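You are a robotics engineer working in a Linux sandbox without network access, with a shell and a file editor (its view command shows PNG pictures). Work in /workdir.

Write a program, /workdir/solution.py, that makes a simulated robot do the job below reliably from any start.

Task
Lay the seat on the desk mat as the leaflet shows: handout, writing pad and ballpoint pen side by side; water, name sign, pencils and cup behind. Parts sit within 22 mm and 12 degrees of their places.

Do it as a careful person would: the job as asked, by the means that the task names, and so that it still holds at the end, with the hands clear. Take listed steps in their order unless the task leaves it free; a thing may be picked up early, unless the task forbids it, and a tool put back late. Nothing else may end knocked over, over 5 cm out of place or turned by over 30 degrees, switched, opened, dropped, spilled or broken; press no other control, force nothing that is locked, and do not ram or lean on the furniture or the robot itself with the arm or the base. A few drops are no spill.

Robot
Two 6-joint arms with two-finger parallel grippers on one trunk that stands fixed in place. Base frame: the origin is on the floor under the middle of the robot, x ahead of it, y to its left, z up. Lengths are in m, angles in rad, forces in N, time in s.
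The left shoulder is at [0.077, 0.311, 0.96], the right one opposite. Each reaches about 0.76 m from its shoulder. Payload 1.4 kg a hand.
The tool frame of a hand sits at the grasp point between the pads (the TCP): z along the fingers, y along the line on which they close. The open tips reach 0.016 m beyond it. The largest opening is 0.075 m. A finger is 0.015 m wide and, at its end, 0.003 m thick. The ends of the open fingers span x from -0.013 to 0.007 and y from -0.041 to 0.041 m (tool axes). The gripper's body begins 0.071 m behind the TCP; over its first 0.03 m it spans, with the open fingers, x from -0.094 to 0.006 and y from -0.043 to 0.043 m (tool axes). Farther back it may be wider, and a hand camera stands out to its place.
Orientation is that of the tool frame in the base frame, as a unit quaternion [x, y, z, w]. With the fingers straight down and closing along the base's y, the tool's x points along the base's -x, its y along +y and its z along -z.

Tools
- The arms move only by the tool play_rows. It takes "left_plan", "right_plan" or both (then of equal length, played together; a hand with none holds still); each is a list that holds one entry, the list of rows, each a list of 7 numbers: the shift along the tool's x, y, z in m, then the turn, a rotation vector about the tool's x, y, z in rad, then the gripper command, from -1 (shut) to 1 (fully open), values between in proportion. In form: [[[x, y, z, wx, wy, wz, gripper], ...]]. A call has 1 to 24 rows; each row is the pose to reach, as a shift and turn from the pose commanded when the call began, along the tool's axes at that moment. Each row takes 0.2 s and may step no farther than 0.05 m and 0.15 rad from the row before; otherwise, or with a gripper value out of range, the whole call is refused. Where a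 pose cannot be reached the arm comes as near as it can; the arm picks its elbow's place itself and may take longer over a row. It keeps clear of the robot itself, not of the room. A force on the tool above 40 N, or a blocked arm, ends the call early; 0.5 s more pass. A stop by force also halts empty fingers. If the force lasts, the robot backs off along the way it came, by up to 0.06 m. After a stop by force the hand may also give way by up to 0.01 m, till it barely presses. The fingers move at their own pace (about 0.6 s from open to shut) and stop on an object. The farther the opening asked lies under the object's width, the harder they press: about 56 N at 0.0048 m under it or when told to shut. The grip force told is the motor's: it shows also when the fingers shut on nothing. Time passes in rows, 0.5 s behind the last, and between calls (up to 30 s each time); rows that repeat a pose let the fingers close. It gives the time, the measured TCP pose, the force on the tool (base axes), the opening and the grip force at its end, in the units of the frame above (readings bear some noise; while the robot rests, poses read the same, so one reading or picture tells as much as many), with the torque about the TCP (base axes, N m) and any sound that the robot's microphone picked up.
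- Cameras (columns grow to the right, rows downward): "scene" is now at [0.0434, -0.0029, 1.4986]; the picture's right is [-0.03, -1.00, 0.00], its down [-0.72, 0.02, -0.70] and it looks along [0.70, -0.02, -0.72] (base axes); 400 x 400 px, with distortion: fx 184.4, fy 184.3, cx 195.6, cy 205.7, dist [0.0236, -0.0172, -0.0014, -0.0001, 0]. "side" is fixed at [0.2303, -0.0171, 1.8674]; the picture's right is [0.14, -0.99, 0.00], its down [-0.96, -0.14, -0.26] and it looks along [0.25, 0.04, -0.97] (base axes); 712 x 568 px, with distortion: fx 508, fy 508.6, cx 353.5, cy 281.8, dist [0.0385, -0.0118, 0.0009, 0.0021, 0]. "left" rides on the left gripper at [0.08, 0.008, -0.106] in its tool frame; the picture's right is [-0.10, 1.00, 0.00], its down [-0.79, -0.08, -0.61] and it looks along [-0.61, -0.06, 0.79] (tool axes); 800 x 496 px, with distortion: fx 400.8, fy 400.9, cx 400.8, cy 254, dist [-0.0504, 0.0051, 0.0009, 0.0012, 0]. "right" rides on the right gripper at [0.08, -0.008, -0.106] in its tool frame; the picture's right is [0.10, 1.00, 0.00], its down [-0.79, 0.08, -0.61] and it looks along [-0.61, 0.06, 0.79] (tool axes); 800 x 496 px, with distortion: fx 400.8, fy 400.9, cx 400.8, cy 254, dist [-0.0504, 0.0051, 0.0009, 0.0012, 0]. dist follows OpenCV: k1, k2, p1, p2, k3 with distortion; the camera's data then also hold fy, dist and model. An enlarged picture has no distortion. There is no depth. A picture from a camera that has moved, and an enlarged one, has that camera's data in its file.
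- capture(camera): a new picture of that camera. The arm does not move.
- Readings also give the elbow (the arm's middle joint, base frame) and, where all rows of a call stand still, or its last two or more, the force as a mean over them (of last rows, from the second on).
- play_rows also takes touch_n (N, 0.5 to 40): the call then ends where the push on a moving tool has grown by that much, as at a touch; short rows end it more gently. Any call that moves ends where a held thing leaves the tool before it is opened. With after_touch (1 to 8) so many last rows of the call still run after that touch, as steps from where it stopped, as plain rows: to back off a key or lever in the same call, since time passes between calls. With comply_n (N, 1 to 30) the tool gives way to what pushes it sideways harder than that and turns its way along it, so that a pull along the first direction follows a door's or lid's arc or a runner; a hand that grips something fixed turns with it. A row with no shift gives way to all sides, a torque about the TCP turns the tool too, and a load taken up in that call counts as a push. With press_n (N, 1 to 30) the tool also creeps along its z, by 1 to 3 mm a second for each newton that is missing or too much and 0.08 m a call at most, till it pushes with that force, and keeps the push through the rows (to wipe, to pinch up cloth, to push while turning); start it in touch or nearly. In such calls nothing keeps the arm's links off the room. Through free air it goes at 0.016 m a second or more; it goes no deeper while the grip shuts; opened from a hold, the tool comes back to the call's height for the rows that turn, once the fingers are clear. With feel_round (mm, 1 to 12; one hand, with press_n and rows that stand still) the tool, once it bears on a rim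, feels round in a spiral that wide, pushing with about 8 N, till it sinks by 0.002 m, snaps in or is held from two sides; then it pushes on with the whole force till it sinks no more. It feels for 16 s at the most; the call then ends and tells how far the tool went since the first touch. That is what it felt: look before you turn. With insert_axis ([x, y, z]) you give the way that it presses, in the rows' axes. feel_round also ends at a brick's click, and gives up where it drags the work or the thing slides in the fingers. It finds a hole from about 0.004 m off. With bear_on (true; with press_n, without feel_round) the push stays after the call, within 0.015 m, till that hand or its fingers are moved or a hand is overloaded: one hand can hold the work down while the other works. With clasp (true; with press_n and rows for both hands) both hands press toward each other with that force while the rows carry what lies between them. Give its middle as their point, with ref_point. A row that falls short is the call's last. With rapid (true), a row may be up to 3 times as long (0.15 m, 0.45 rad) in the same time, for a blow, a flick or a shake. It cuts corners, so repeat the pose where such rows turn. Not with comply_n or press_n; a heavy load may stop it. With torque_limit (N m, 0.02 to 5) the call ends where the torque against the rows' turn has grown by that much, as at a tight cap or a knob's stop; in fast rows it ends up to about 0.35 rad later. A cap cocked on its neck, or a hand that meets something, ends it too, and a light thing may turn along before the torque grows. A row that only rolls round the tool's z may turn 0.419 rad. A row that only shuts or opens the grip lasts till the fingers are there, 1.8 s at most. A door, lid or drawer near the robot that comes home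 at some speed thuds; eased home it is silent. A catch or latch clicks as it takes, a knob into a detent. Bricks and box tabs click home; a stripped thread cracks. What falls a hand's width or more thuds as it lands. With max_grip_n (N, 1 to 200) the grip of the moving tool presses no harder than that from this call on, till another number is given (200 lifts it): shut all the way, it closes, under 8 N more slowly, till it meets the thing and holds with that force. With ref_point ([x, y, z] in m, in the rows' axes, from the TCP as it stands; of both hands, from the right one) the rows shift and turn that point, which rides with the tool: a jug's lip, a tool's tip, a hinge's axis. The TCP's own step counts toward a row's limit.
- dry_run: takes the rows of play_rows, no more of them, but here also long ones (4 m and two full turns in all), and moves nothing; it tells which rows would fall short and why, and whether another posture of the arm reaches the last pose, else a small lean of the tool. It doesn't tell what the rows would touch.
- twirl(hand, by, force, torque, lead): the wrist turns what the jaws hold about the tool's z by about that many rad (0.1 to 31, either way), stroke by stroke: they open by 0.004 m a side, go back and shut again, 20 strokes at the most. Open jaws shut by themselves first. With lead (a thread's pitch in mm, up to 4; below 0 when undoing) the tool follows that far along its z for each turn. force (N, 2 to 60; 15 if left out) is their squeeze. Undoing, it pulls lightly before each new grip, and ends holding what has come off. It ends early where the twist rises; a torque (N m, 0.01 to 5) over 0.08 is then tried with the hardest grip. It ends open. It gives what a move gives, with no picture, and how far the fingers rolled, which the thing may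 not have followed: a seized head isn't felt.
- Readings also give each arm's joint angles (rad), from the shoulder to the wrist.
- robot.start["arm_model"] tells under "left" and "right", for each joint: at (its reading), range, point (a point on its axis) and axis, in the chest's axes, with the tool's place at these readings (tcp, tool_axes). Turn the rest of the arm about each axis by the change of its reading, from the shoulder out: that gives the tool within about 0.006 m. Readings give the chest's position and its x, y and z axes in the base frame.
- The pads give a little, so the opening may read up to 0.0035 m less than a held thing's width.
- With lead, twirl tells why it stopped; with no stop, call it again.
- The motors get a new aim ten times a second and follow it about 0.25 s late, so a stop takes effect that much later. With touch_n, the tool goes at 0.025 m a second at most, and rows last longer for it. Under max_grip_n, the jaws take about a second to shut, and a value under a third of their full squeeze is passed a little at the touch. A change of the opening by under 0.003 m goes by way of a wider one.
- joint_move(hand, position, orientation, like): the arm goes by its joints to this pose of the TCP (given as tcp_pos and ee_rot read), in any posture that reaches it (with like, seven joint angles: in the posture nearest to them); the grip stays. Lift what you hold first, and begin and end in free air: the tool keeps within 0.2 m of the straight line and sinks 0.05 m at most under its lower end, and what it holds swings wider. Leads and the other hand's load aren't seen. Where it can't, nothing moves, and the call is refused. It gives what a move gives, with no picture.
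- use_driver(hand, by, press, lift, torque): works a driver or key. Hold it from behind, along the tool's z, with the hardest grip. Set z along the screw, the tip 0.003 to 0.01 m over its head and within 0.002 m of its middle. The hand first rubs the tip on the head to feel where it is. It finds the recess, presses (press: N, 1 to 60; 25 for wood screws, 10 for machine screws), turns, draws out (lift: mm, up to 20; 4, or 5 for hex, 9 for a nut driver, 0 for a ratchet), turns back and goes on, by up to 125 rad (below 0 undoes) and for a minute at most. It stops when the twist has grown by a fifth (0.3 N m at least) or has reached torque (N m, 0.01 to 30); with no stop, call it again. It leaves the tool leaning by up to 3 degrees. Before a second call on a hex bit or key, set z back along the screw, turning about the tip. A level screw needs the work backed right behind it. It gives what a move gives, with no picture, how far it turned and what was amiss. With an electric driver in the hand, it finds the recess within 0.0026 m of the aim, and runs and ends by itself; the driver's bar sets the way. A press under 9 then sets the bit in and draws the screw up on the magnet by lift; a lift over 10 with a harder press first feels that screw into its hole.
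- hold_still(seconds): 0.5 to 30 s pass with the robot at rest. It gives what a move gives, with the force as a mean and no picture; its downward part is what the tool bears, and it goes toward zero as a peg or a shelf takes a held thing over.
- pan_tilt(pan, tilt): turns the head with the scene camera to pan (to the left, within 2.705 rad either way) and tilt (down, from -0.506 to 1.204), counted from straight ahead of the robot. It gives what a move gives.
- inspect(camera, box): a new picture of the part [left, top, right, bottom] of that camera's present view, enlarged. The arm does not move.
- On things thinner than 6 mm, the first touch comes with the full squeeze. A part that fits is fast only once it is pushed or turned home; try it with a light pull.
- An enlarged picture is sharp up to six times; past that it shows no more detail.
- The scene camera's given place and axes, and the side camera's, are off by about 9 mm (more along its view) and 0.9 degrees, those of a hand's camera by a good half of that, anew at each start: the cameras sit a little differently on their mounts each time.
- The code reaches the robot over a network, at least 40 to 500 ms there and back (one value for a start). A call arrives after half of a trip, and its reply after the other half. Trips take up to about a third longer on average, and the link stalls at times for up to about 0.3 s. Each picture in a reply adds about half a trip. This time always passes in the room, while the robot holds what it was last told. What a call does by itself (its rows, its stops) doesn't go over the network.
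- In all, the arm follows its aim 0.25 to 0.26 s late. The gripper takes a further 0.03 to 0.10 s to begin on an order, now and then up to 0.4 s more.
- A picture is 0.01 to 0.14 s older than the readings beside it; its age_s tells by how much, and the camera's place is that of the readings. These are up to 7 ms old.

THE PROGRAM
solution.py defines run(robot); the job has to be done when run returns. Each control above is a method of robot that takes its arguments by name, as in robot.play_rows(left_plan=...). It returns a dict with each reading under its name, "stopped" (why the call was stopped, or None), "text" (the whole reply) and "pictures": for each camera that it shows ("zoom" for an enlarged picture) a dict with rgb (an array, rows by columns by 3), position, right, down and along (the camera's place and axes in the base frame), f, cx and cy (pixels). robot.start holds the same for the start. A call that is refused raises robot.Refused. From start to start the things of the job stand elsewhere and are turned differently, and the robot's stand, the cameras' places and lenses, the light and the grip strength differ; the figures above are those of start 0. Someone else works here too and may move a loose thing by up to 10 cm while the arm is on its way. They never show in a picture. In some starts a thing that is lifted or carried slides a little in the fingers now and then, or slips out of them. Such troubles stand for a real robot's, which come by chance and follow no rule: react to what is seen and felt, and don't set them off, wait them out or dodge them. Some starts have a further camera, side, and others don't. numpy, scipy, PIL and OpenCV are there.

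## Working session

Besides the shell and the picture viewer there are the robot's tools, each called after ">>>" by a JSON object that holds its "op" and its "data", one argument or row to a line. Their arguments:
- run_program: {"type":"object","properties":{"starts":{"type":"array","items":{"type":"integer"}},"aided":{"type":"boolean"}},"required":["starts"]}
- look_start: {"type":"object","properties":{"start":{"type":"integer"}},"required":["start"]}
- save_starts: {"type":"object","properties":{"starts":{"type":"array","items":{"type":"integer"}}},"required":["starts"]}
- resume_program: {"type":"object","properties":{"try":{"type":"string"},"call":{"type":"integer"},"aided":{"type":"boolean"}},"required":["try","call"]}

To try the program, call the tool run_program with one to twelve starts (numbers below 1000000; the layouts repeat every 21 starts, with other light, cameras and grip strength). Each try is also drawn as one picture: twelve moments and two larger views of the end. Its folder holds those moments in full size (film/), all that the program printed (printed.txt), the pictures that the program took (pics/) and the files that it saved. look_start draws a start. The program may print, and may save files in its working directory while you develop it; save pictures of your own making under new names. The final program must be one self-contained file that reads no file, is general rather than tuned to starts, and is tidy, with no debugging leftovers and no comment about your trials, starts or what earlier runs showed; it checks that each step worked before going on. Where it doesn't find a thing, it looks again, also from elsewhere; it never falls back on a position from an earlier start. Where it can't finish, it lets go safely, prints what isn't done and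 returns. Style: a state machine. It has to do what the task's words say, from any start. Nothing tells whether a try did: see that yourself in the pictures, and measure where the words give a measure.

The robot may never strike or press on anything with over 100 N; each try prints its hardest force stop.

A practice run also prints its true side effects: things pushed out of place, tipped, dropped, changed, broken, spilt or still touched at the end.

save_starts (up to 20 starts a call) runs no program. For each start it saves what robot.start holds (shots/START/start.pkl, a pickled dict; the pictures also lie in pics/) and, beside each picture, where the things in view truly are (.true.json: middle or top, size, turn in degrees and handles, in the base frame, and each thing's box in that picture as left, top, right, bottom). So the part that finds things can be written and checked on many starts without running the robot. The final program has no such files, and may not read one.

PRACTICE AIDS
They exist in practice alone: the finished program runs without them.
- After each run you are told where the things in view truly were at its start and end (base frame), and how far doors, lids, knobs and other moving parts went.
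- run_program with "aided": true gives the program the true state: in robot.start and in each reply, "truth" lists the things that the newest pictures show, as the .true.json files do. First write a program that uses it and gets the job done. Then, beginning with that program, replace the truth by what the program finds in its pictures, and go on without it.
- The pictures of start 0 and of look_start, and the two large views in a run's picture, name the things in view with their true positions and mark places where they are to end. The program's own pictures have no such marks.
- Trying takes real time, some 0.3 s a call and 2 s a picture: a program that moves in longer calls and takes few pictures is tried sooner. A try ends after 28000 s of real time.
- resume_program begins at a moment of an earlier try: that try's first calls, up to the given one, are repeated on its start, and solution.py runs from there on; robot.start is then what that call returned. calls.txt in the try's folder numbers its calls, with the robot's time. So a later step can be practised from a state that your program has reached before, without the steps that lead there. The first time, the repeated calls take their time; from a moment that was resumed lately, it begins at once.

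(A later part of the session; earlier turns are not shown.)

```bash
cd /workdir && cat src/80_job.py
```

```text
# ---------------------------------------------------------------- the job

HEAD_POSES = [(0.0, 1.05), (0.12, 0.95), (-0.12, 1.15)]
SEARCH_POINTS = grid([-0.08, 0.12], [-0.55, -0.3, 0.0, 0.3], [0.0])
MOST_ATTEMPTS, MOST_SETBACKS = 9, 25
SLIDE = np.array([0.012, 0, 0.012, 0, 0.2, 0])      # how far a thing may have slid in the fingers
GIVE = np.repeat([2 * MM, 0.02], 3)                 # how far a held thing may be from where the arm's readings put it


class State(Enum):
    SET_UP = auto()
    CALIBRATE = auto()
    LOOK = auto()
    SEARCH = auto()
    CHOOSE = auto()
    PICK = auto()
    CARRY = auto()
    SET_DOWN = auto()
    LAY = auto()
    INSERT = auto()
    HAND_OVER = auto()
    PUSH = auto()
    WITHDRAW = auto()
    RECOVER = auto()
    REDIRECT = auto()
    LET_DOWN = auto()
    DONE = auto()


def tour(postures, start, count):
    """So many postures that differ as much as can be, each followed by the nearest."""
    chosen = [0][:len(postures)]
    while 0 < len(chosen) < count:
        chosen.append(norm(postures[:, None] - postures[chosen]).min(1).argmax())
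    while chosen:
        start = postures[chosen.pop(np.abs(postures[chosen] - start).max(1).argmin())]
        yield start


class Job:
    """The state machine: each state is a method that returns the next one."""

    def __init__(self, robot):
        self.arms = [Arm(robot, name) for name in ("left", "right")]
        self.eyes, self.world = Eyes(robot, self.arms), World()
        self.planner = self.step = None
        self.setbacks = 0
        self.doubted = False    # the last approach was broken off, so the next one rests on a second look
        self.unseen, self.wanted, self.held, self.calibrated = [], [], [], []

    def run(self):
        state = State.SET_UP
        while state is not State.DONE:
            try:
                state = getattr(self, state.name.lower())()
            except Setback as setback:
                print(f"{state.name}: {setback}")
                self.setbacks += 1
                state = State.RECOVER if self.planner and self.setbacks < MOST_SETBACKS + 4 else State.DONE
        undone = [part.name for part in self.world.parts if not self.is_laid(part)]
        print(f"Not done: {', '.join(undone)}." if undone else "The seat is laid.")

    # ---- what the states share

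    def is_laid(self, part, limits=WELL):
        if part.pose is None or part in self.unseen or any(move.thing is part for move in self.held):
            return False
        return part.berth in part.seats if part.seats else part.berth is None and part.is_within(*limits)

    def is_ready(self, part):
        """Whether the job can go on past this part. The foot may stand roughly until the plate is in it."""
        if part.shape is FOOT and part.set_down:
            return self.is_laid(part, SQUARELY if self.world.riders(part) else ROUGHLY)
        return self.is_laid(part, WELL if part.set_down or part.is_sheet else SQUARELY)

    def to_do(self):
        parts = []
        for part in self.world.parts:
            has_host = all(seat.host in parts or self.is_ready(seat.host) for seat in part.seats)
            if has_host and part.attempts < MOST_ATTEMPTS and not self.is_ready(part):
                parts.append(part)
        return parts

    def other(self, arm):
        return self.arms[arm is self.arms[0]]

    def free_arms(self):
        return [arm for arm in self.arms if all(move.arm is not arm for move in self.held)]

    def travel(self, arm, goal):
        """Take the arm, with what it holds, to these joint angles."""
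        balls, carried = hand_balls(max(arm.opening, arm.gap)), []
        for move in (move for move in self.held if move.arm is arm):
            carried.append(move.thing)
            balls = np.vstack([balls, move.load])
        if np.abs(goal - arm.aim).max() > 0.02:
            route = self.planner.route(arm, goal, balls, self.planner.obstacles(arm, *carried), bool(carried))
            arm.follow(route, 0.7 if carried else 1)
        shift, angle = apart(arm.tool, arm.tool_at(arm.aim))
        if not carried and (shift > 5 * MM or angle > 1.5 * DEG):
            arm.anchor()

    def sight(self, thing, view):
        """Fit the thing in a view whose camera may be some millimetres off: across its view, or failing that along it too."""
        frame, sigma = pose(thing.middle, view.camera[:3, :3]), np.repeat([0.4 * MM, 0.006], 3)
        across, along = (fit_shape(thing.shape, thing.pose, [view], self.world.solids(thing), frame,
                                   (0.014, 0.014, depth, 0, 0, 0), sigma) for depth in (0, 0.016))
        return along if across.edges <= 0.6 and along.edges > 0.72 else across

    def approach(self, arm, thing, hover):
        """Go near the thing, see that it is still there, and return by how much the hand finds it shifted."""
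        self.travel(arm, arm.solve(hover))
        fit = self.sight(thing, self.eyes.hand_view(arm))
        shift = carry(fit.pose, thing.shape.middle) - thing.middle
        is_there = fit.edges > 0.6 and fit.colour > 0.3
        self.doubted = not (is_there or self.doubted or thing.berth or fit.seen < 0.15)
        if self.doubted:
            raise Setback(f"the {thing.name} is no longer where it was")
        return shift * is_there

    def fit_held(self, move, views, search, sigma):
        """Find the held thing in the views, and from that how it sits in the fingers. Tell how well it was seen."""
        thing, tool = move.thing, move.arm.tool
        thing.pose = tool @ inv(move.hold)
        others = self.world.solids(thing, move.end.berth and move.end.berth.host)
        best = fit_in_hand(thing.shape, thing.pose, views, others, tool, search, sigma)
        if best.quality > GLIMPSED:
            turned_by = apart(thing.pose, best.pose)[1]
            thing.pose, move.hold = best.pose, inv(best.pose) @ tool
            if turned_by > 11 * DEG:
                raise Setback(f"the {thing.name} has turned in the fingers")
        return best.quality

    def views_of_berth(self, move, posts):
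        """Views of the held thing and its host from all sides, with the cameras fixed on the host."""
        watcher, host = self.other(move.arm), move.end.berth.host
        move.thing.pose = move.arm.tool @ inv(move.hold)
        views = [self.eyes.hand_view(move.arm), self.eyes.scene_view(carry(move.end.pose, move.thing.shape.cloud))]
        posts.sort(key=lambda q: norm(q - watcher.q))
        for q in posts:
            watcher.opening = 0.0
            self.travel(watcher, q)
            views.append(self.eyes.hand_view(watcher, carry(move.end.pose, (move.end.berth.depth + 0.012) * UP)))
        fits = [self.sight(host, view) for view in views]
        for view, fit in zip(views, fits):
            view.camera = host.pose @ inv(fit.pose) @ view.camera
        views = [view for view, fit in zip(views, fits) if fit.quality > GLIMPSED and fit.seen > 0.25]
        if not views:
            raise Setback(f"the {host.name} is no longer where it was")
        return views

    def line_up(self, move, posts):
        """See the held thing over its berth, and return by how much it was misjudged."""
        expected = move.arm.tool @ inv(move.hold)
        quality = self.fit_held(move, self.views_of_berth(move, posts), SLIDE + [0, 4 * MM, 0, 0, 0, 0], GIVE)
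        if quality < FOUND and move.thing.shape is PENCIL:
            raise Setback(f"the {move.thing.name} is not to be seen over the {move.end.berth.host.name}")
        return apart(expected, move.thing.pose)[0]

    def stands_in_berth(self, move, posts):
        """A pencil that has missed its hole may give way in the fingers, which feels as if it went in."""
        views = self.views_of_berth(move, posts)
        fit = fit_shape(PENCIL, move.end.pose, views, self.world.solids(move.thing), move.end.pose, (0, 0, 0, 0.1, 0.1, 0), GIVE / 2)
        return fit.quality > FOUND

    def enter(self, move, across):
        """Feel the held thing into the berth's mouth, also a little to either side, and tell whether it went in."""
        arm = move.arm
        for aside in pose(np.outer([0, 2 * MM, -2 * MM], across)):
            arm.move(aside @ move.over_mouth(3 * MM), pace=0.1)
            if arm.lag > 1.5 * BEARING:
                break
            arm.move(aside @ move.over_mouth(-8.5 * MM), pace=0.04)
            if arm.lag < BEARING:
                arm.move(aside @ move.over_mouth(2.5 * MM - move.end.berth.depth), pace=0.06)
                if arm.lag < 1.5 * BEARING:
                    return True
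            arm.move(aside @ move.over_mouth(5 * MM), pace=0.1)
        return False

    def let_go(self, move, opening=0):
        move.arm.open(max(move.release, move.arm.gap + 5 * MM, opening))
        self.held.remove(move)
        move.arm.move(hovering(move.arm.tool), slack=0.03)

    def leave(self, move, T):
        """Note that the thing is left at this pose."""
        move.thing.pose, move.thing.berth, move.thing.set_down = T, move.end.berth, move.end.kind is Kind.PLACE

    # ---- the states

    def set_up(self):
        for arm in self.arms:
            arm.follow([REST])
            arm.anchor()
        if not any(self.eyes.find_mat(pan, tilt) for pan, tilt in HEAD_POSES):
            raise Setback("the desk mat is not in sight")
        self.planner = Planner(self.world, self.arms, self.eyes.stand)
        self.unseen = self.world.survey(self.eyes.scene_view())
        return State.CALIBRATE

    def calibrate(self):
        arm = self.arms[len(self.calibrated)]
        calibration = self.eyes.calibrations[arm]
        arm.open(WIDEST)
        fingertips = self.eyes.capture(arm.name)
        postures, _ = self.planner.viewpoints(arm, np.zeros(3), (0.3, 0.48), 0.19, 10 * DEG)
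        for q in tour(postures, arm.q, 9):
            arm.opening = 0.0
            self.travel(arm, q)
            arm.rest()
            calibration.sight_mat(self.eyes.capture(arm.name), self.world.solids())
            if calibration.sightings and not calibration.sight_fingertips(fingertips):
                arm.open(WIDEST, rows=5)
                fingertips = self.eyes.capture(arm.name)
        if not calibration.is_sound():
            raise Setback(f"the {arm.name} hand's pictures of the mat do not agree")
        self.calibrated.append(arm)
        return State.WITHDRAW

    def look(self):
        self.unseen = self.world.survey(self.eyes.scene_view(), [move.thing for move in self.held])
        return State.REDIRECT if self.held else State.CHOOSE

    def search(self):
        """Look for the wanted things with the hands' cameras: where they were, then all over the table."""
        for thing in self.wanted:
            thing.attempts += 1
        for point in [thing.middle for thing in self.wanted if thing.pose is not None] + list(SEARCH_POINTS):
            arm = min(self.arms, key=lambda arm: norm(arm.foot[:3, 3] - point))
            postures, eyes = self.planner.viewpoints(arm, point, (0.25, 0.4), 0.17, 15 * DEG)
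            if len(postures):
                self.travel(self.other(arm), REST)
                arm.opening = 0.0
                self.travel(arm, postures[np.argmax(unit(eyes[:12] - point)[:, 2])])
                view = self.eyes.hand_view(arm)
                self.unseen = [thing for thing in self.unseen if self.world.find(thing, view) <= FOUND]
            if not set(self.wanted) & set(self.unseen):
                break
        for thing in set(self.wanted) & set(self.unseen):
            thing.attempts += MOST_ATTEMPTS // 2
        for arm in self.arms:
            self.travel(arm, REST)
        return State.CHOOSE

    def choose(self):
        to_do = self.to_do()
        if not to_do or self.setbacks >= MOST_SETBACKS:
            return State.DONE
        self.wanted = [thing for thing in self.unseen if thing is to_do[0] or (thing.pose is None and not thing.attempts)]
        if self.wanted:
            return State.SEARCH
        self.step = self.planner.next_step(to_do)
        if not self.step or self.step.thing.attempts > MOST_ATTEMPTS:
            to_do[0].attempts += MOST_ATTEMPTS // 2
            return State.LOOK
        self.step.thing.attempts += 1
        return State.PUSH if isinstance(self.step, Push) else State.PICK

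    def pick(self):
        move = self.step
        arm, thing = move.arm, move.thing
        arm.opening = move.grips.opening
        tool = thing.pose @ move.hold
        shift = self.approach(arm, thing, hovering(tool))
        if move.grips.is_thin:      # the picture tells well only where it is between the jaws
            shift = shift @ tool[:3, 1] * tool[:3, 1]
        tool = pose(shift) @ tool
        is_there = arm.reaches(hovering(tool, 0.04), hovering(tool, 0.018)) and arm.reaches(tool)
        self.held.append(move)
        if is_there:
            arm.shut(thing.squeeze, thing.least_gap)
        if not move.is_gripped():
            self.let_go(move, move.grips.opening)
            move.grips.distrust(move.hold)
            raise Setback(f"the fingers missed the {thing.name}")
        for giver in self.held[:-1]:
            self.let_go(giver)
            self.travel(giver.arm, REST)
        thing.berth = None
        arm.move(raised(tool, move.start.lift), pace=0.25)
        return State.CARRY

    def carry(self):
        move = self.step
        arm, thing = move.arm, move.thing
        lift = 0 if move.end.kind is Kind.AIR else move.end.lift
        self.travel(arm, arm.solve(raised(move.end.pose @ move.hold, lift)))
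        if not arm.is_holding:
            raise Setback(f"the {thing.name} has left the fingers")
        if move.end.berth:
            return State.INSERT
        if thing.is_sheet or thing.shape is PLATE:
            view = self.eyes.scene_view(carry(arm.tool @ inv(move.hold), thing.shape.cloud))
        else:
            view = self.eyes.hand_view(arm)
        self.fit_held(move, [view], SLIDE, (2 * MM, 0.3 * MM, 2 * MM, 0.005, 0.05, 0.005))
        if move.end.kind is Kind.AIR:
            return State.HAND_OVER
        return State.LAY if thing.is_sheet else State.SET_DOWN

    def set_down(self):
        move = self.step
        tool = move.end.pose @ move.hold
        move.arm.move(raised(tool, 10 * MM))
        move.arm.move(raised(tool, -0.5 * MM), pace=0.08)
        self.leave(move, self.world.rested(move.thing, move.end.pose))
        self.let_go(move)
        return State.WITHDRAW

    def lay(self):
        move = self.step
        arm, tool = move.arm, move.end.pose @ move.hold
        arm.move(raised(tool, 8 * MM))
        arm.move(raised(tool, -MM), pace=0.1)
        arm.open(WIDEST, rows=8)
        self.held.remove(move)
        self.leave(move, tipped_up(move.end.pose, -LAY_ANGLE))
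        for T in shedding(move.end.pose, tool):
            arm.move(T, pace=0.2)
        arm.move(raised(arm.tool, 0.04))
        return State.WITHDRAW

    def insert(self):
        move = self.step
        move.arm.move(move.over_mouth(12 * MM), pace=0.2)
        posts = [] if move.thing.shape is PLATE else self.planner.watching_posts(self.other(move.arm), move.thing, move.end.berth)
        for axis in (1, 0, 1, 0, 1):
            is_in = self.line_up(move, posts) < 4 * MM and self.enter(move, move.end.berth.pose[:3, axis])
            if is_in and (move.thing.shape is not PENCIL or self.stands_in_berth(move, posts)):
                self.leave(move, move.end.pose)
                self.let_go(move)
                return State.WITHDRAW
            move.arm.move(move.over_mouth(7 * MM + max(move.arm.lag, 0)), pace=0.1)
        raise Setback(f"the {move.thing.name} does not go into the {move.end.berth.host.name}")

    def hand_over(self):
        giver = self.step
        self.step = self.planner.plan(giver.thing, [], keep_clear=giver.keep_clear, hands=[(self.other(giver.arm), giver.grips)])
        if not self.step:
            raise Setback(f"the other hand cannot take the {giver.thing.name}")
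        return State.PICK

    def push(self):
        push = self.step
        arm, thing = push.arm, push.thing
        arm.opening = push.opening
        shift = self.approach(arm, thing, raised(push.start, 0.04))
        if thing.is_sheet:
            tips = carry(push.start, FINGERTIPS)
            shift = (arm.feel_floor(raised(push.start, np.max(self.world.heights(tips) - tips[:, 2]))) - MM) * UP
        start, end = pose(shift) @ np.array([push.start, push.end])
        if shift[2] > 12 * MM or not arm.reaches(raised(start, 0 if thing.is_sheet else 0.03), start):
            raise Setback(f"the fingers came down on something beside the {thing.name}")
        arm.move(end, pace=0.08)
        shift = (end - start)[:3, 3]
        back = pose(-8 * MM * unit(shift))
        arm.move(back @ end, hovering(back @ end), pace=0.25)
        for part in (thing, *self.world.riders(thing)):
            part.pose = pose(0.4 * shift) @ part.pose
        return State.WITHDRAW

    def withdraw(self):
        for arm in self.free_arms():
            self.travel(arm, REST)
        return State.LOOK if len(self.calibrated) == len(self.arms) else State.CALIBRATE

    def recover(self):
        """Find out what is still held, and lift the hands clear of whatever may have fallen."""
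        for arm in self.arms:
            arm.rest()
        for move in self.held:
            move.thing.pose, move.thing.berth = self.world.rested(move.thing, move.arm.tool @ inv(move.hold)), None
        self.held = [move for move in self.held if move.arm.is_holding]
        for giver in self.held[:-1]:
            self.let_go(giver)
        for arm in self.arms:
            if arm.tool[2, 3] < 0.16:
                arm.move(raised(arm.tool, 0.05), pace=0.25, slack=0.05)
            arm.anchor()
        for move in self.held:
            move.thing.pose = move.arm.tool @ inv(move.hold)
        return State.WITHDRAW

    def redirect(self):
        """Choose anew where the held thing goes: aside, if its host has been moved."""
        move = self.held[0]
        thing = move.thing
        thing.attempts += 1
        astray = [seat.host for seat in thing.seats if not seat.host.is_within(*(ROUGHLY if thing.shape is PLATE else WELL))]
        keep_clear = [*move.keep_clear, *(solid for host in astray for solid in host.solids(host.place))]
        as_held = replace(move.grips, tools=move.hold[None], costs=np.zeros(1))
        self.step = self.planner.plan(thing, [], keep_clear=keep_clear, hands=[(move.arm, as_held)], in_hand=True)
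        if not self.step or thing.attempts > MOST_ATTEMPTS or self.setbacks >= MOST_SETBACKS:
            return State.LET_DOWN
        self.held = [self.step]
        return State.CARRY

    def let_down(self):
        """Lower a thing that cannot be taken anywhere till it nearly touches, and let go of it."""
        move = self.held[0]
        arm, thing, drops = move.arm, move.thing, np.arange(0, 0.3, 3 * MM)
        balls = np.vstack([hand_balls(move.release), move.load])
        gaps = clearance(carry(raised(arm.tool, -drops), balls[:, :3]), balls[:, 3], self.planner.obstacles(arm, thing))
        arm.move(raised(arm.tool, -drops[np.argmax(gaps < 3 * MM)]), pace=0.2, slack=0.1)
        thing.pose, thing.set_down = self.world.rested(thing, arm.tool @ inv(move.hold)), False
        self.let_go(move)
        return State.WITHDRAW


def run(robot):
    Job(robot).run()
```

```bash
cd /workdir && cat src/60_things.py src/20_shapes.py
```

```text
# ---------------------------------------------------------------- the things of the job

UPRIGHT, LYING, FLAT = np.eye(4), turn("y", 90 * DEG), turn("x", 90 * DEG)
HALF_TURNS, ANY_TURN = np.array([0, np.pi]), np.arange(0, 360, 15) * DEG
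MAT_TOP = 3
GLIMPSED, FOUND, SURE = 0.42, 0.56, 0.68        # qualities of a fit
BERTH_BONUS = 0.13                              # from one side, a standing pencil looks much like a lying one


def at(x, y, z=MAT_TOP, yaw=0):
    return pose(np.array([x, y, z]) * MM) @ turn("z", yaw * DEG)


def grip(x, low, heading, tilt):
    """The tool, tilted from straight down toward the heading, with its tips at x and their lowest corner at low."""
    tool = turn("z", heading * DEG) @ turn("y", np.pi - tilt * DEG)
    pads = carry(tool, 8 * MM * UP)
    return pose((x * MM - pads[0], -pads[1], low * MM - carry(tool, FINGERTIPS)[:, 2].min())) @ tool


def round_axis(z, tilt, short=7):
    """The tool, tilted from straight down, with its grasp point this far short of an upright axis at the height z."""
    return at(0, 0, z) @ turn("y", np.pi - tilt * DEG) @ at(0, 0, -short)


@dataclass(eq=False)
class Grips:
    """Ways to hold a thing: tool poses in its frame, their costs, the opening to come with and the width to meet."""
    tools: np.ndarray
    costs: np.ndarray
    opening: float
    width: tuple

    @property
    def is_thin(self):
        return self.width[1] < 10 * MM

    def distrust(self, hold):
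        """Make the grips dearer that are tilted much like this one."""
        self.costs += 1.5 * (np.abs(np.arccos(self.tools[:, 2, 2] * 0.999) - np.arccos(hold[2, 2] * 0.999)) < 12 * DEG)


def grips(choices, opening, width):
    tools, costs = zip(*choices)
    return Grips(np.array(tools), np.array(costs), opening * MM, np.array(width) * MM)


@dataclass(eq=False)
class Berth:
    """A slot, hole or rest on a host, and the play (a twist) that a thing has in it."""
    host: "Thing"
    local: np.ndarray
    play: tuple
    depth: float

    @property
    def pose(self):
        return self.host.pose @ self.local


@dataclass(eq=False)
class Thing:
    name: str
    shape: Shape
    place: np.ndarray = None        # where it belongs on the mat ...
    seats: tuple = ()               # ... or the berths that it belongs in
    stock: tuple = ()
    grips: tuple = ()
    squeeze: float = 25.0
    least_gap: float = 0.0          # how far the jaws may shut on it
    attitudes: tuple = (UPRIGHT,)
    spins: np.ndarray = (0.0,)      # turns about its own z that leave it the same
    yaws: np.ndarray = tuple(ANY_TURN)
    pose: np.ndarray = None
    berth: Berth = None
    attempts: int = 0
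    set_down: bool = False

    @property
    def middle(self):
        return carry(self.pose, self.shape.middle)

    @property
    def is_sheet(self):
        return self.shape in (HANDOUT, PAD)

    @property
    def final_pose(self):
        return self.seats[0].host.place @ self.seats[0].local if self.seats else self.place

    @property
    def is_round(self):
        return len(self.spins) > 2

    def is_within(self, shift, angle):
        """Whether the thing is no farther than this from its place on the mat, and turned by no more."""
        if self.is_round or self.attitudes[0] is LYING:
            turned_by = np.arccos(np.clip(self.pose[:3, 2] @ self.place[:3, 2], -1, 1))
        else:
            turned_by = apart(self.pose, self.place @ turn("z", np.array(self.spins)))[1].min()
        return turned_by < angle and norm((self.middle - carry(self.place, self.shape.middle))[:2]) < shift

    def solids(self, T=None):
        T = self.pose if T is None else T
        return [] if T is None else [solid.at(T) for solid in self.shape.solids]

    def standing(self, attitude):
        """The attitude, with the thing's middle over the origin and its underside at height zero."""
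        middle = carry(attitude, self.shape.middle) * (attitude is not UPRIGHT)
        return pose((-middle[0], -middle[1], -carry(attitude, self.shape.corners)[:, 2].min())) @ attitude


def things_of_the_job():
    """The two supports, and the parts in the leaflet's order."""
    tilts, all_round, fine = range(-20, 61, 5), np.r_[-70:-20:10, 30:156:5], np.arange(0, 360, 5) * DEG
    board = Thing("serving board", BOARD, yaws=np.arange(-30, 31, 5) * DEG)
    sorter = Thing("paper sorter", SORTER, yaws=board.yaws)

    def sheet(name, shape, y):
        half = shape.middle[2] / MM
        slot = Berth(sorter, at(0, SORTER_SLOTS[name], 82) @ inv(FLAT) @ pose(-shape.middle),
                     (0.03, 0, 0.005, 0.08, 0, 0), 0.04)
        edge = [(at(x, -63, half) @ FLAT @ turn("y", np.pi - tilt * DEG), abs(x) / 60 + abs(tilt) / 60)
                for x in range(-80, 21, 20) for tilt in range(-20, 51, 10)]
        return Thing(name, shape, at(-40, y), stock=(slot,), grips=(grips(edge, 26, (1, 8)),), squeeze=35.0,
                     yaws=np.arange(-80, 81, 10) * DEG)

    def rod(stations, low, leans, cost):
        return [(inv(LYING) @ grip(z, low, heading, tilt), cost(z, heading, tilt))
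                for z in stations for heading, tilt in leans]

    both_ways = list(itertools.product((0, 180), range(-20, 56, 5)))
    pen = Thing("pen", PEN, at(-40, -175, MAT_TOP + 5.8) @ LYING @ pose(-PEN.middle), attitudes=(LYING,), yaws=fine,
                stock=(Berth(board, at(80, 41, 19.5) @ LYING @ pose(-PEN.middle), (0, 0.005, 0.012, 0.05, 0, 0), 0.01),),
                grips=(grips(rod((45, 55, 65, 75), -4.5, both_ways, lambda z, _, tilt: abs(z - 68) / 40 + abs(tilt) / 60),
                             26, (7, 13)),), squeeze=15.0)
    foot = Thing("sign foot", FOOT, at(120, 55, yaw=90), spins=HALF_TURNS, yaws=ANY_TURN[:12],
                 grips=(grips([(grip(x, 5, 0, tilt), abs(x) / 60 + abs(tilt) / 100)
                               for x in range(-45, 46, 15) for tilt in tilts], 54, (31, 38)),))
    plate = Thing("name plate", PLATE, spins=HALF_TURNS, attitudes=(FLAT,), squeeze=35.0,
                  seats=(Berth(foot, at(0, 0, 8), (0.03, 0.002, 0, 0.15, 0, 0), 0.014),),
                  stock=(Berth(sorter, at(0, SORTER_SLOTS["plate"], 8), (0.03, 0.004, 0, 0.12, 0, 0), 0.035),),
                  grips=(grips([(grip(x, 54, 0, tilt), abs(x) / 80 + abs(tilt) / 100)
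                                for x in range(-66, 67, 22) for tilt in range(-30, 71, 10)], 26, (0.8, 5)),))
    bottle = Thing("bottle", BOTTLE, at(120, 177), spins=ANY_TURN, attitudes=(UPRIGHT, LYING), squeeze=30.0,
                   grips=(grips([(grip(0, 118 + tilt / 30, 0, tilt), abs(tilt - 30) / 100) for tilt in range(0, 91, 10)], 56, (26, 33)),
                          grips([(round_axis(z, tilt, 0), 0.3 + (z < 50) + (tilt < 50))
                                 for z in (35, 62, 86) for tilt in all_round], 72, (44, 53))))
    block = Thing("pencil block", BLOCK, at(120, -70, yaw=90), spins=HALF_TURNS, yaws=ANY_TURN[:12],
                  grips=tuple(grips([(grip(0, low, heading, tilt), abs(tilt) / 100 + (low - 10) / 15 + heading / 300)
                                     for low in (10, 18) for tilt in tilts], width + 19, (width - 5, width + 2))
                              for heading, width in ((0, 30), (90, 56))))
    lean = (0, 0, 0, 0.14, 0.14, 0)
    stand = tuple(Berth(sorter, at(x, y, 8), lean, 0.035) for x, y in SORTER_HOLES)
    holes = tuple(Berth(block, at(x, 0, 6), lean, 0.028) for x in (-14, 14))
    shaft = grips([(round_axis(z, tilt), abs(z - 80) / 60 + abs(tilt - 55) / 60)
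                   for z in (65, 80, 95, 110) for tilt in range(20, 81, 5)], 22, (3.5, 9))
    fallen = grips(rod((75, 95, 115), -2.5, both_ways, lambda z, _, tilt: 1 + abs(z - 80) / 60), 22, (3.5, 9))
    pencils = [Thing(name, PENCIL, seats=holes, stock=stand, grips=(shaft, fallen), spins=ANY_TURN, attitudes=(LYING,),
                     yaws=fine, squeeze=40.0) for name in ("first pencil", "second pencil")]
    flats = [*itertools.product((-150, -120, -30, 0, 30, 120, 150, 180), tilts), *itertools.product((-60, 60), tilts[8:])]
    holder = Thing("cup holder", HOLDER, at(117, -150, yaw=-90), squeeze=15.0,
                   grips=(grips([(grip(0, max(21, 15 + tilt / 5), heading, tilt), (abs(heading) in (60, 120)) + abs(tilt) / 100)
                                 for heading, tilt in flats], 75, (60, 69)),))
    cup = Thing("cup", CUP, seats=(Berth(holder, at(0, 0, 3), (0.005, 0.005, 0.005, 0, 0, 0), 0.034),),
                spins=ANY_TURN, squeeze=5.5, least_gap=57.5 * MM, attitudes=(UPRIGHT, turn("y", 82 * DEG)),
                grips=(grips([(grip(0, 61, 0, tilt), abs(tilt - 20) / 100) for tilt in range(0, 76, 5)]
                             + [(round_axis(56, tilt), 2) for tilt in all_round], 75, (55, 71)),))
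    return [board, sorter], [sheet("handout", HANDOUT, 112), sheet("pad", PAD, -62), pen, foot, plate, bottle, block,
                             *pencils, holder, cup]


class World:
    """Where everything is, as last seen."""

    def __init__(self):
        self.supports, self.parts = things_of_the_job()
        self.things = self.supports + self.parts
        self.bare_spots = np.zeros((0, 3))

    def solids(self, *without):
        """The bulk of all other things; one that has not been seen may still be in its stock."""
        solids = []
        for thing in (thing for thing in self.things if thing not in without):
            presumed = [berth.pose for berth in thing.stock if berth.host.pose is not None and len(thing.stock) == 1]
            solids += [solid for T in (presumed if thing.pose is None else [thing.pose]) for solid in thing.solids(T)]
        return solids

    def riders(self, host):
        return [part for part in self.parts if part.berth and part.berth.host is host]

    def vacant(self, berths, thing):
        taken = [other.berth for other in self.parts if other is not thing]
        return [berth for berth in berths if berth.host.pose is not None and berth not in taken]

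    def floors(self, without=None):
        """The flat solids that things may stand on."""
        flat = [thing for thing in self.things if thing.shape.radius > 0.1 and thing.berth is None]
        return MAT.solids + [solid for thing in flat if thing is not without for solid in thing.solids()[:1]]

    def heights(self, points, without=None):
        height = np.zeros(points.shape[:-1])
        for floor in self.floors(without):
            inside = floor.distance(points * [1, 1, 0] + floor.corners.mean(0) * UP) < 0
            height[inside] = np.maximum(height[inside], floor.high[2])
        return height

    def rested(self, thing, T):
        """The pose in which the thing comes to rest from T: in the nearest attitude, and tilted if it is on an edge."""
        attitude = min(thing.attitudes, key=lambda R: abs(R[2, 2] - T[2, 2]))
        axis = int(abs(attitude[2, 0]) > 0.5) * 2
        level = turn("z", yaw_of(T, axis) - yaw_of(attitude, axis)) @ thing.standing(attitude)
        centre = (carry(T, thing.shape.middle) - carry(level, thing.shape.middle)) * [1, 1, 0]
        if thing in self.supports:
            return pose(centre) @ level
        if thing.is_sheet:
            return pose(centre + MAT_TOP * MM * UP) @ level
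        under = carry(level, thing.shape.edge)
        under = under[under[:, 2] < MM]
        slopes = grid(*[np.linspace(-0.2, 0.2, 41)] * 2)
        needed = (self.heights(under + centre) - slopes @ under[:, :2].T).max(1)
        best = np.argmin(needed + 0.003 * norm(slopes))
        return from_twist([*centre[:2], needed[best], slopes[best, 1], -slopes[best, 0], 0]) @ level

    def fit(self, thing, view, T, berth):
        """Fit the thing near T, either in a berth or resting freely."""
        shape, views, others = thing.shape, [view], self.solids(thing)
        others += [solid for part in self.parts if part.pose is None for slot in part.stock if slot.host is thing
                   for solid in part.solids(T @ slot.local)]
        if berth:
            play = np.array(berth.play)
            return fit_shape(shape, T, views, others, T, play, play + np.repeat([0.3 * MM, 0.003], 3))
        is_round = thing.is_round and abs(T[2, 2]) > 0.7
        reach = 0.008 + (0.2 if thing in self.supports else 0.08) * shape.radius
        search = np.array([reach, reach, 0, 0, 0, 0 if is_round else min(1.5 * reach / shape.radius, 0.5)])
        sigma = np.array([0.01, 0.01, 0.1 * MM, 0.3 * MM / shape.radius, 0.3 * MM / shape.radius, search[5] + 1e-4])
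        if thing.is_sheet:
            sigma[2:5] = MM, 0.01, 0.01
        for scale in (1, 0.3):
            T = self.rested(thing, turned_to_handle(T, view, others) if shape is HOLDER and scale < 1 else T)
            frame = pose(T[:3, 3] if T[2, 2] > 0.7 else carry(T, shape.middle))
            fit = fit_shape(shape, T, views, others, frame, scale * search, sigma)
            T = fit.pose
        if T[2, 2] > 0.7 and shape.radius < 0.1 and fit.edges < 0.92 and not (thing.set_down or shape is HOLDER):
            tipping = np.array([0.004, 0.004, 0, 0.15, min(0.15, 0.008 / shape.corners[:, 0].max()), 0])
            tipped = fit_shape(shape, T, views, others, T @ pose(1.6 * shape.middle * UP), tipping, sigma + tipping)
            if tipped.quality > fit.quality + 0.04:
                return tipped
        return fit

    def is_mirage(self, thing, T):
        """Whether what would be the thing at T is part of something else, or of the room beside the table."""
        spots = carry(T, thing.shape.spot)[::3, None]
        is_another = np.mean(clearance(spots, 0, self.solids(thing, *self.supports)) < 2 * MM) > 0.65
        middle = carry(T, thing.shape.middle)
        return is_another or middle[0] < WORK_AREA[0, 0] or middle[1] > WORK_AREA[1, 1]

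    def find(self, thing, view, area=WORK_AREA):
        """Look for the thing where it was, in its berths, and then all over the area. Tell how well it was seen."""
        def best_of(guesses):
            fits = [(self.fit(thing, view, T, berth), berth) for T, berth in guesses]
            fits = [(fit.quality + BERTH_BONUS * bool(berth), fit.pose, berth) for fit, berth in fits
                    if not self.is_mirage(thing, fit.pose)]
            return max(fits, key=lambda found: found[0], default=(0, None, None))

        def anywhere():
            alike = self.solids(thing, *[other for other in self.things if other.shape.key != thing.shape.key])
            alike += [skin.at(other.pose) for other in self.parts if other is not thing and other.pose is not None
                      for skin in other.shape.skins if skin.colour == "wine"]
            for attitude in thing.attitudes:
                yaws = np.array(thing.yaws[:1] if thing.is_round and attitude is UPRIGHT else thing.yaws)
                start = raised(thing.standing(attitude), 2 * MM)
                yield from ((T, None) for T in likely_poses(thing.shape, start, yaws, view, alike, area))

        berths = [(berth.pose, berth) for berth in self.vacant(thing.seats + thing.stock, thing)]
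        last = [] if thing.pose is None else [(thing.pose, thing.berth)]
        quality = 0
        for guesses in (last, berths, anywhere()) if thing.berth else (last + berths, anywhere()):
            found = best_of(guesses)
            if found[0] > quality + 0.05:
                quality, T, berth = found
            if quality > SURE:
                break
        if quality > FOUND:
            thing.pose, thing.berth = self.rested(thing, T) if thing.is_sheet and not berth else T, berth
        return quality

    def survey(self, view, held=()):
        """Bring all things but those held up to date from the view, and return those that it does not show."""
        spots = grid(np.arange(-0.14, 0.04, 0.03), np.arange(-0.6, -0.24, 0.03), [0])
        colours = view.sample(view.project(spots[:, None] + grid(*[np.linspace(-0.035, 0.035, 8)] * 2, [0])))
        self.bare_spots = spots[np.ptp(colours, axis=1).max(1) < 0.45]
        hosts_first = sorted(self.things, key=lambda thing: (thing in self.parts, bool(thing.seats), -thing.shape.radius))
        unsure = [thing for thing in hosts_first if thing not in held and self.find(thing, view) < 0.75]
        return [thing for thing in unsure if self.find(thing, view) <= FOUND]
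# ---------------------------------------------------------------- what the things look like

# Ranges of brightness, red over green and blue over green: logarithms, relative to the table.
COLOURS = {
    "any": [(-9, 9), (-9, 9), (-9, 9)],
    "mat": [(-2.4, -0.35), (-0.35, 0.03), (0.0, 0.4)],
    "walnut": [(-2.1, -0.45), (0.09, 0.28), (-0.16, 0.02)],
    "oak": [(-1.9, -0.05), (0.13, 0.29), (-0.36, -0.13)],
    "red": [(-1.6, -0.1), (0.42, 1.3), (-0.32, 0.08)],
    "wine": [(-1.6, -0.1), (0.2, 1.0), (-0.15, 0.12)],
    "blue": [(-1.7, -0.1), (-0.9, -0.23), (0.22, 0.52)],
    "water": [(-0.5, 0.3), (-0.15, -0.06), (0.06, 0.14)],
    "white": [(-0.6, 0.9), (-0.04, 0.06), (-0.02, 0.1)],
    "black": [(-2.6, -0.7), (-0.04, 0.08), (-0.07, 0.08)],
}
COLOUR_NAMES = list(COLOURS)
COLOUR_RANGES = np.array(list(COLOURS.values()), np.float32)


class Shape:
    """A thing's look (coloured convex skins, round holes) and its bulk (solids).

    Edge points carry the normals of their two faces, so that any view can tell
    which of them are outline and which are visible creases. The key colour is the one to search for.
    """

    def __init__(self, skins, solids=None, holes=(), spacing=4 * MM, creases=True, contrast=0.15, key=None):
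        self.skins, self.solids, self.contrast = skins, solids or skins, contrast
        self.key = COLOUR_NAMES.index(key or skins[0].colour)
        self.corners = corners = np.vstack([skin.corners for skin in skins])
        self.middle = (corners.min(0) + corners.max(0)) / 2
        self.radius = norm(corners - self.middle).max()
        edges, spots = [], []
        for skin in skins:
            hull = ConvexHull(skin.corners)
            colour = COLOUR_NAMES.index(skin.colour or "any")
            edges += [(*edge, colour) for edge in self._edge_points(hull, spacing, creases)]
            spots += [(spot, normal, colour) for spot, normal in self._face_points(hull, 1.5 * spacing)
                      if all(other.distance(spot + 0.1 * MM * normal) > 0 for other in skins)]
        for x, radius, z in holes:
            for point in ring(radius, z, 16):
                edges.append((point + [x * MM, 0, 0], unit(np.cross(UP, point)), UP, UP, True, 0))
        self.edge, self.tangent, self.face_a, self.face_b, self.sharp, self.edge_colour = map(np.array, zip(*edges))
        self.spot, self.spot_normal, self.spot_colour = map(np.array, zip(*spots))
        points = np.vstack([corners, self.edge, self.spot])
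        self.cloud = points[np.unique(points // (20 * MM), axis=0, return_index=True)[1]]

    @staticmethod
    def _edge_points(hull, spacing, creases):
        rng = np.random.default_rng(0)
        for face, neighbours in enumerate(hull.neighbors):
            for corner, other in enumerate(neighbours):
                a, b = hull.equations[[face, other], :3]
                if other > face and a @ b < 0.9999:
                    start, end = hull.points[np.delete(hull.simplices[face], corner)]
                    is_rod_end = a @ b < 0.6 and norm(start) + norm(end) < 8 * MM
                    count = 2 if is_rod_end else int(norm(end - start) / spacing + rng.random())
                    for t in (np.arange(count) + 0.5) / max(count, 1):
                        yield start + t * (end - start), unit(end - start), a, b, creases and a @ b < 0.6

    @staticmethod
    def _face_points(hull, spacing):
        corners = hull.points[hull.simplices]
        areas = np.cumsum(norm(np.cross(corners[:, 1] - corners[:, 0], corners[:, 2] - corners[:, 0])) / 2)
        faces = np.searchsorted(areas, np.arange(0, areas[-1], spacing ** 2))
        for face, weights in zip(faces, np.random.default_rng(0).dirichlet([1, 1, 1], len(faces))):
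            yield weights @ corners[face], hull.equations[face, :3]


MAT = Shape([box((-165, 165), (-210, 210), (0, 3), "mat")], spacing=6 * MM, creases=False, contrast=0.6)
BOARD = Shape([box((-165, 165), (-60, 60), (0, 5), "oak")], spacing=6 * MM, creases=False)
BOARD.solids = BOARD.skins + [box((x - 5, x + 5), (27, 55), (5, 17)) for x in (35, 125)]
SORTER_SLOTS = {"handout": 80, "pad": 35, "plate": -10}
SORTER_HOLES = [(-92, -70), (-56, -70)]
SORTER = Shape([box((-110, 110), (-100, 100), (0, 8), "oak"), box((-106, -42), (-82, -58), (8, 43), "oak")],
               spacing=5 * MM)
SORTER.solids = SORTER.skins + [box((-75, 75), (y - 11, y + 11), (8, 43)) for y in SORTER_SLOTS.values()]
HANDOUT = Shape([box((-105, 105), (-74, 74), (0, 4), "white")], spacing=6 * MM, creases=False)
PAD = Shape([box((-105, 105), (-74, 74), (0, 5.8), "white"), box((88, 105), (-74, 74), (5.8, 6), "wine")],
            [box((-105, 105), (-74, 74), (0, 6))], spacing=6 * MM, creases=False, key="wine")
PEN = Shape([turned([(3, 0), (3, 7)], "any", 16), turned([(5.3, 7), (5.3, 90)], "white", 16),
             turned([(5.8, 90), (5.8, 123)], "black", 16), turned([(4.6, 123), (0.8, 141)], "any", 16)],
            [turned([(5.5, 0), (5.5, 125), (1, 141)], sides=8)], spacing=3 * MM, creases=False, key="black")
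FOOT = Shape([box((-60, 60), y, (0, 22), "walnut") for y in ((-18, -2.5), (2.5, 18))],
             [box((-60, 60), (-18, 18), (0, 22))])
PLATE = Shape([box((-80, 80), (-1.5, 1.5), (0, 80), "red")], creases=False)
BOTTLE = Shape([turned([(22, 0), (25, 4), (25, 46)], "water"), turned([(25.4, 46), (25.4, 59)], "blue"),
                turned([(25.4, 59), (25.4, 70)], "white"), turned([(25.4, 70), (25.4, 82)], "blue"),
                turned([(25, 82), (25, 92), (20, 107), (12.5, 117)], "water"),
                turned([(15.2, 120), (15.2, 133.5)], "white")],
               [turned([(25.4, 0), (25.4, 94), (14, 117)], sides=16), turned([(15.2, 117), (15.2, 134)], sides=12)],
               key="blue")
BLOCK = Shape([box((-28, 28), (-15, 15), (0, 34), "walnut")], holes=[(-14, 5.3, 34), (14, 5.3, 34)], spacing=3 * MM)
PENCIL = Shape([turned([(3.4, 0), (3.4, 131)], "red", 16), turned([(3.4, 131), (0.4, 147)], "any", 16)],
               [turned([(3.6, 0), (3.6, 130), (0.4, 146)], sides=8)], spacing=3 * MM, creases=False)
HOLDER = Shape([turned([(28, 0), (33.2, 35.5), (32.2, 37.5)], "blue"),
                Solid([(x * MM, y * MM, z * MM) for y in (-3, 3) for x, z in
                       ((30, 8), (33, 33), (50, 33), (56, 29), (59, 21), (56, 13), (49, 8))], "blue")],
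               creases=False)
HANDLE_LINE = np.array([(x, 0, z) for x, z in ((39, 31), (43, 31), (47, 31), (51, 30), (54, 27), (56, 22), (54, 16),
                                               (50, 12), (44, 11))]) * MM
CUP = Shape([turned([(23.4, 0), (29.4, 42.5)], "white"), turned([(29.4, 42.5), (32.4, 64)], "red"),
             turned([(32.4, 64), (33.9, 74.5)], "white")], [turned([(24, 0), (34.4, 76)])], key="red")
```

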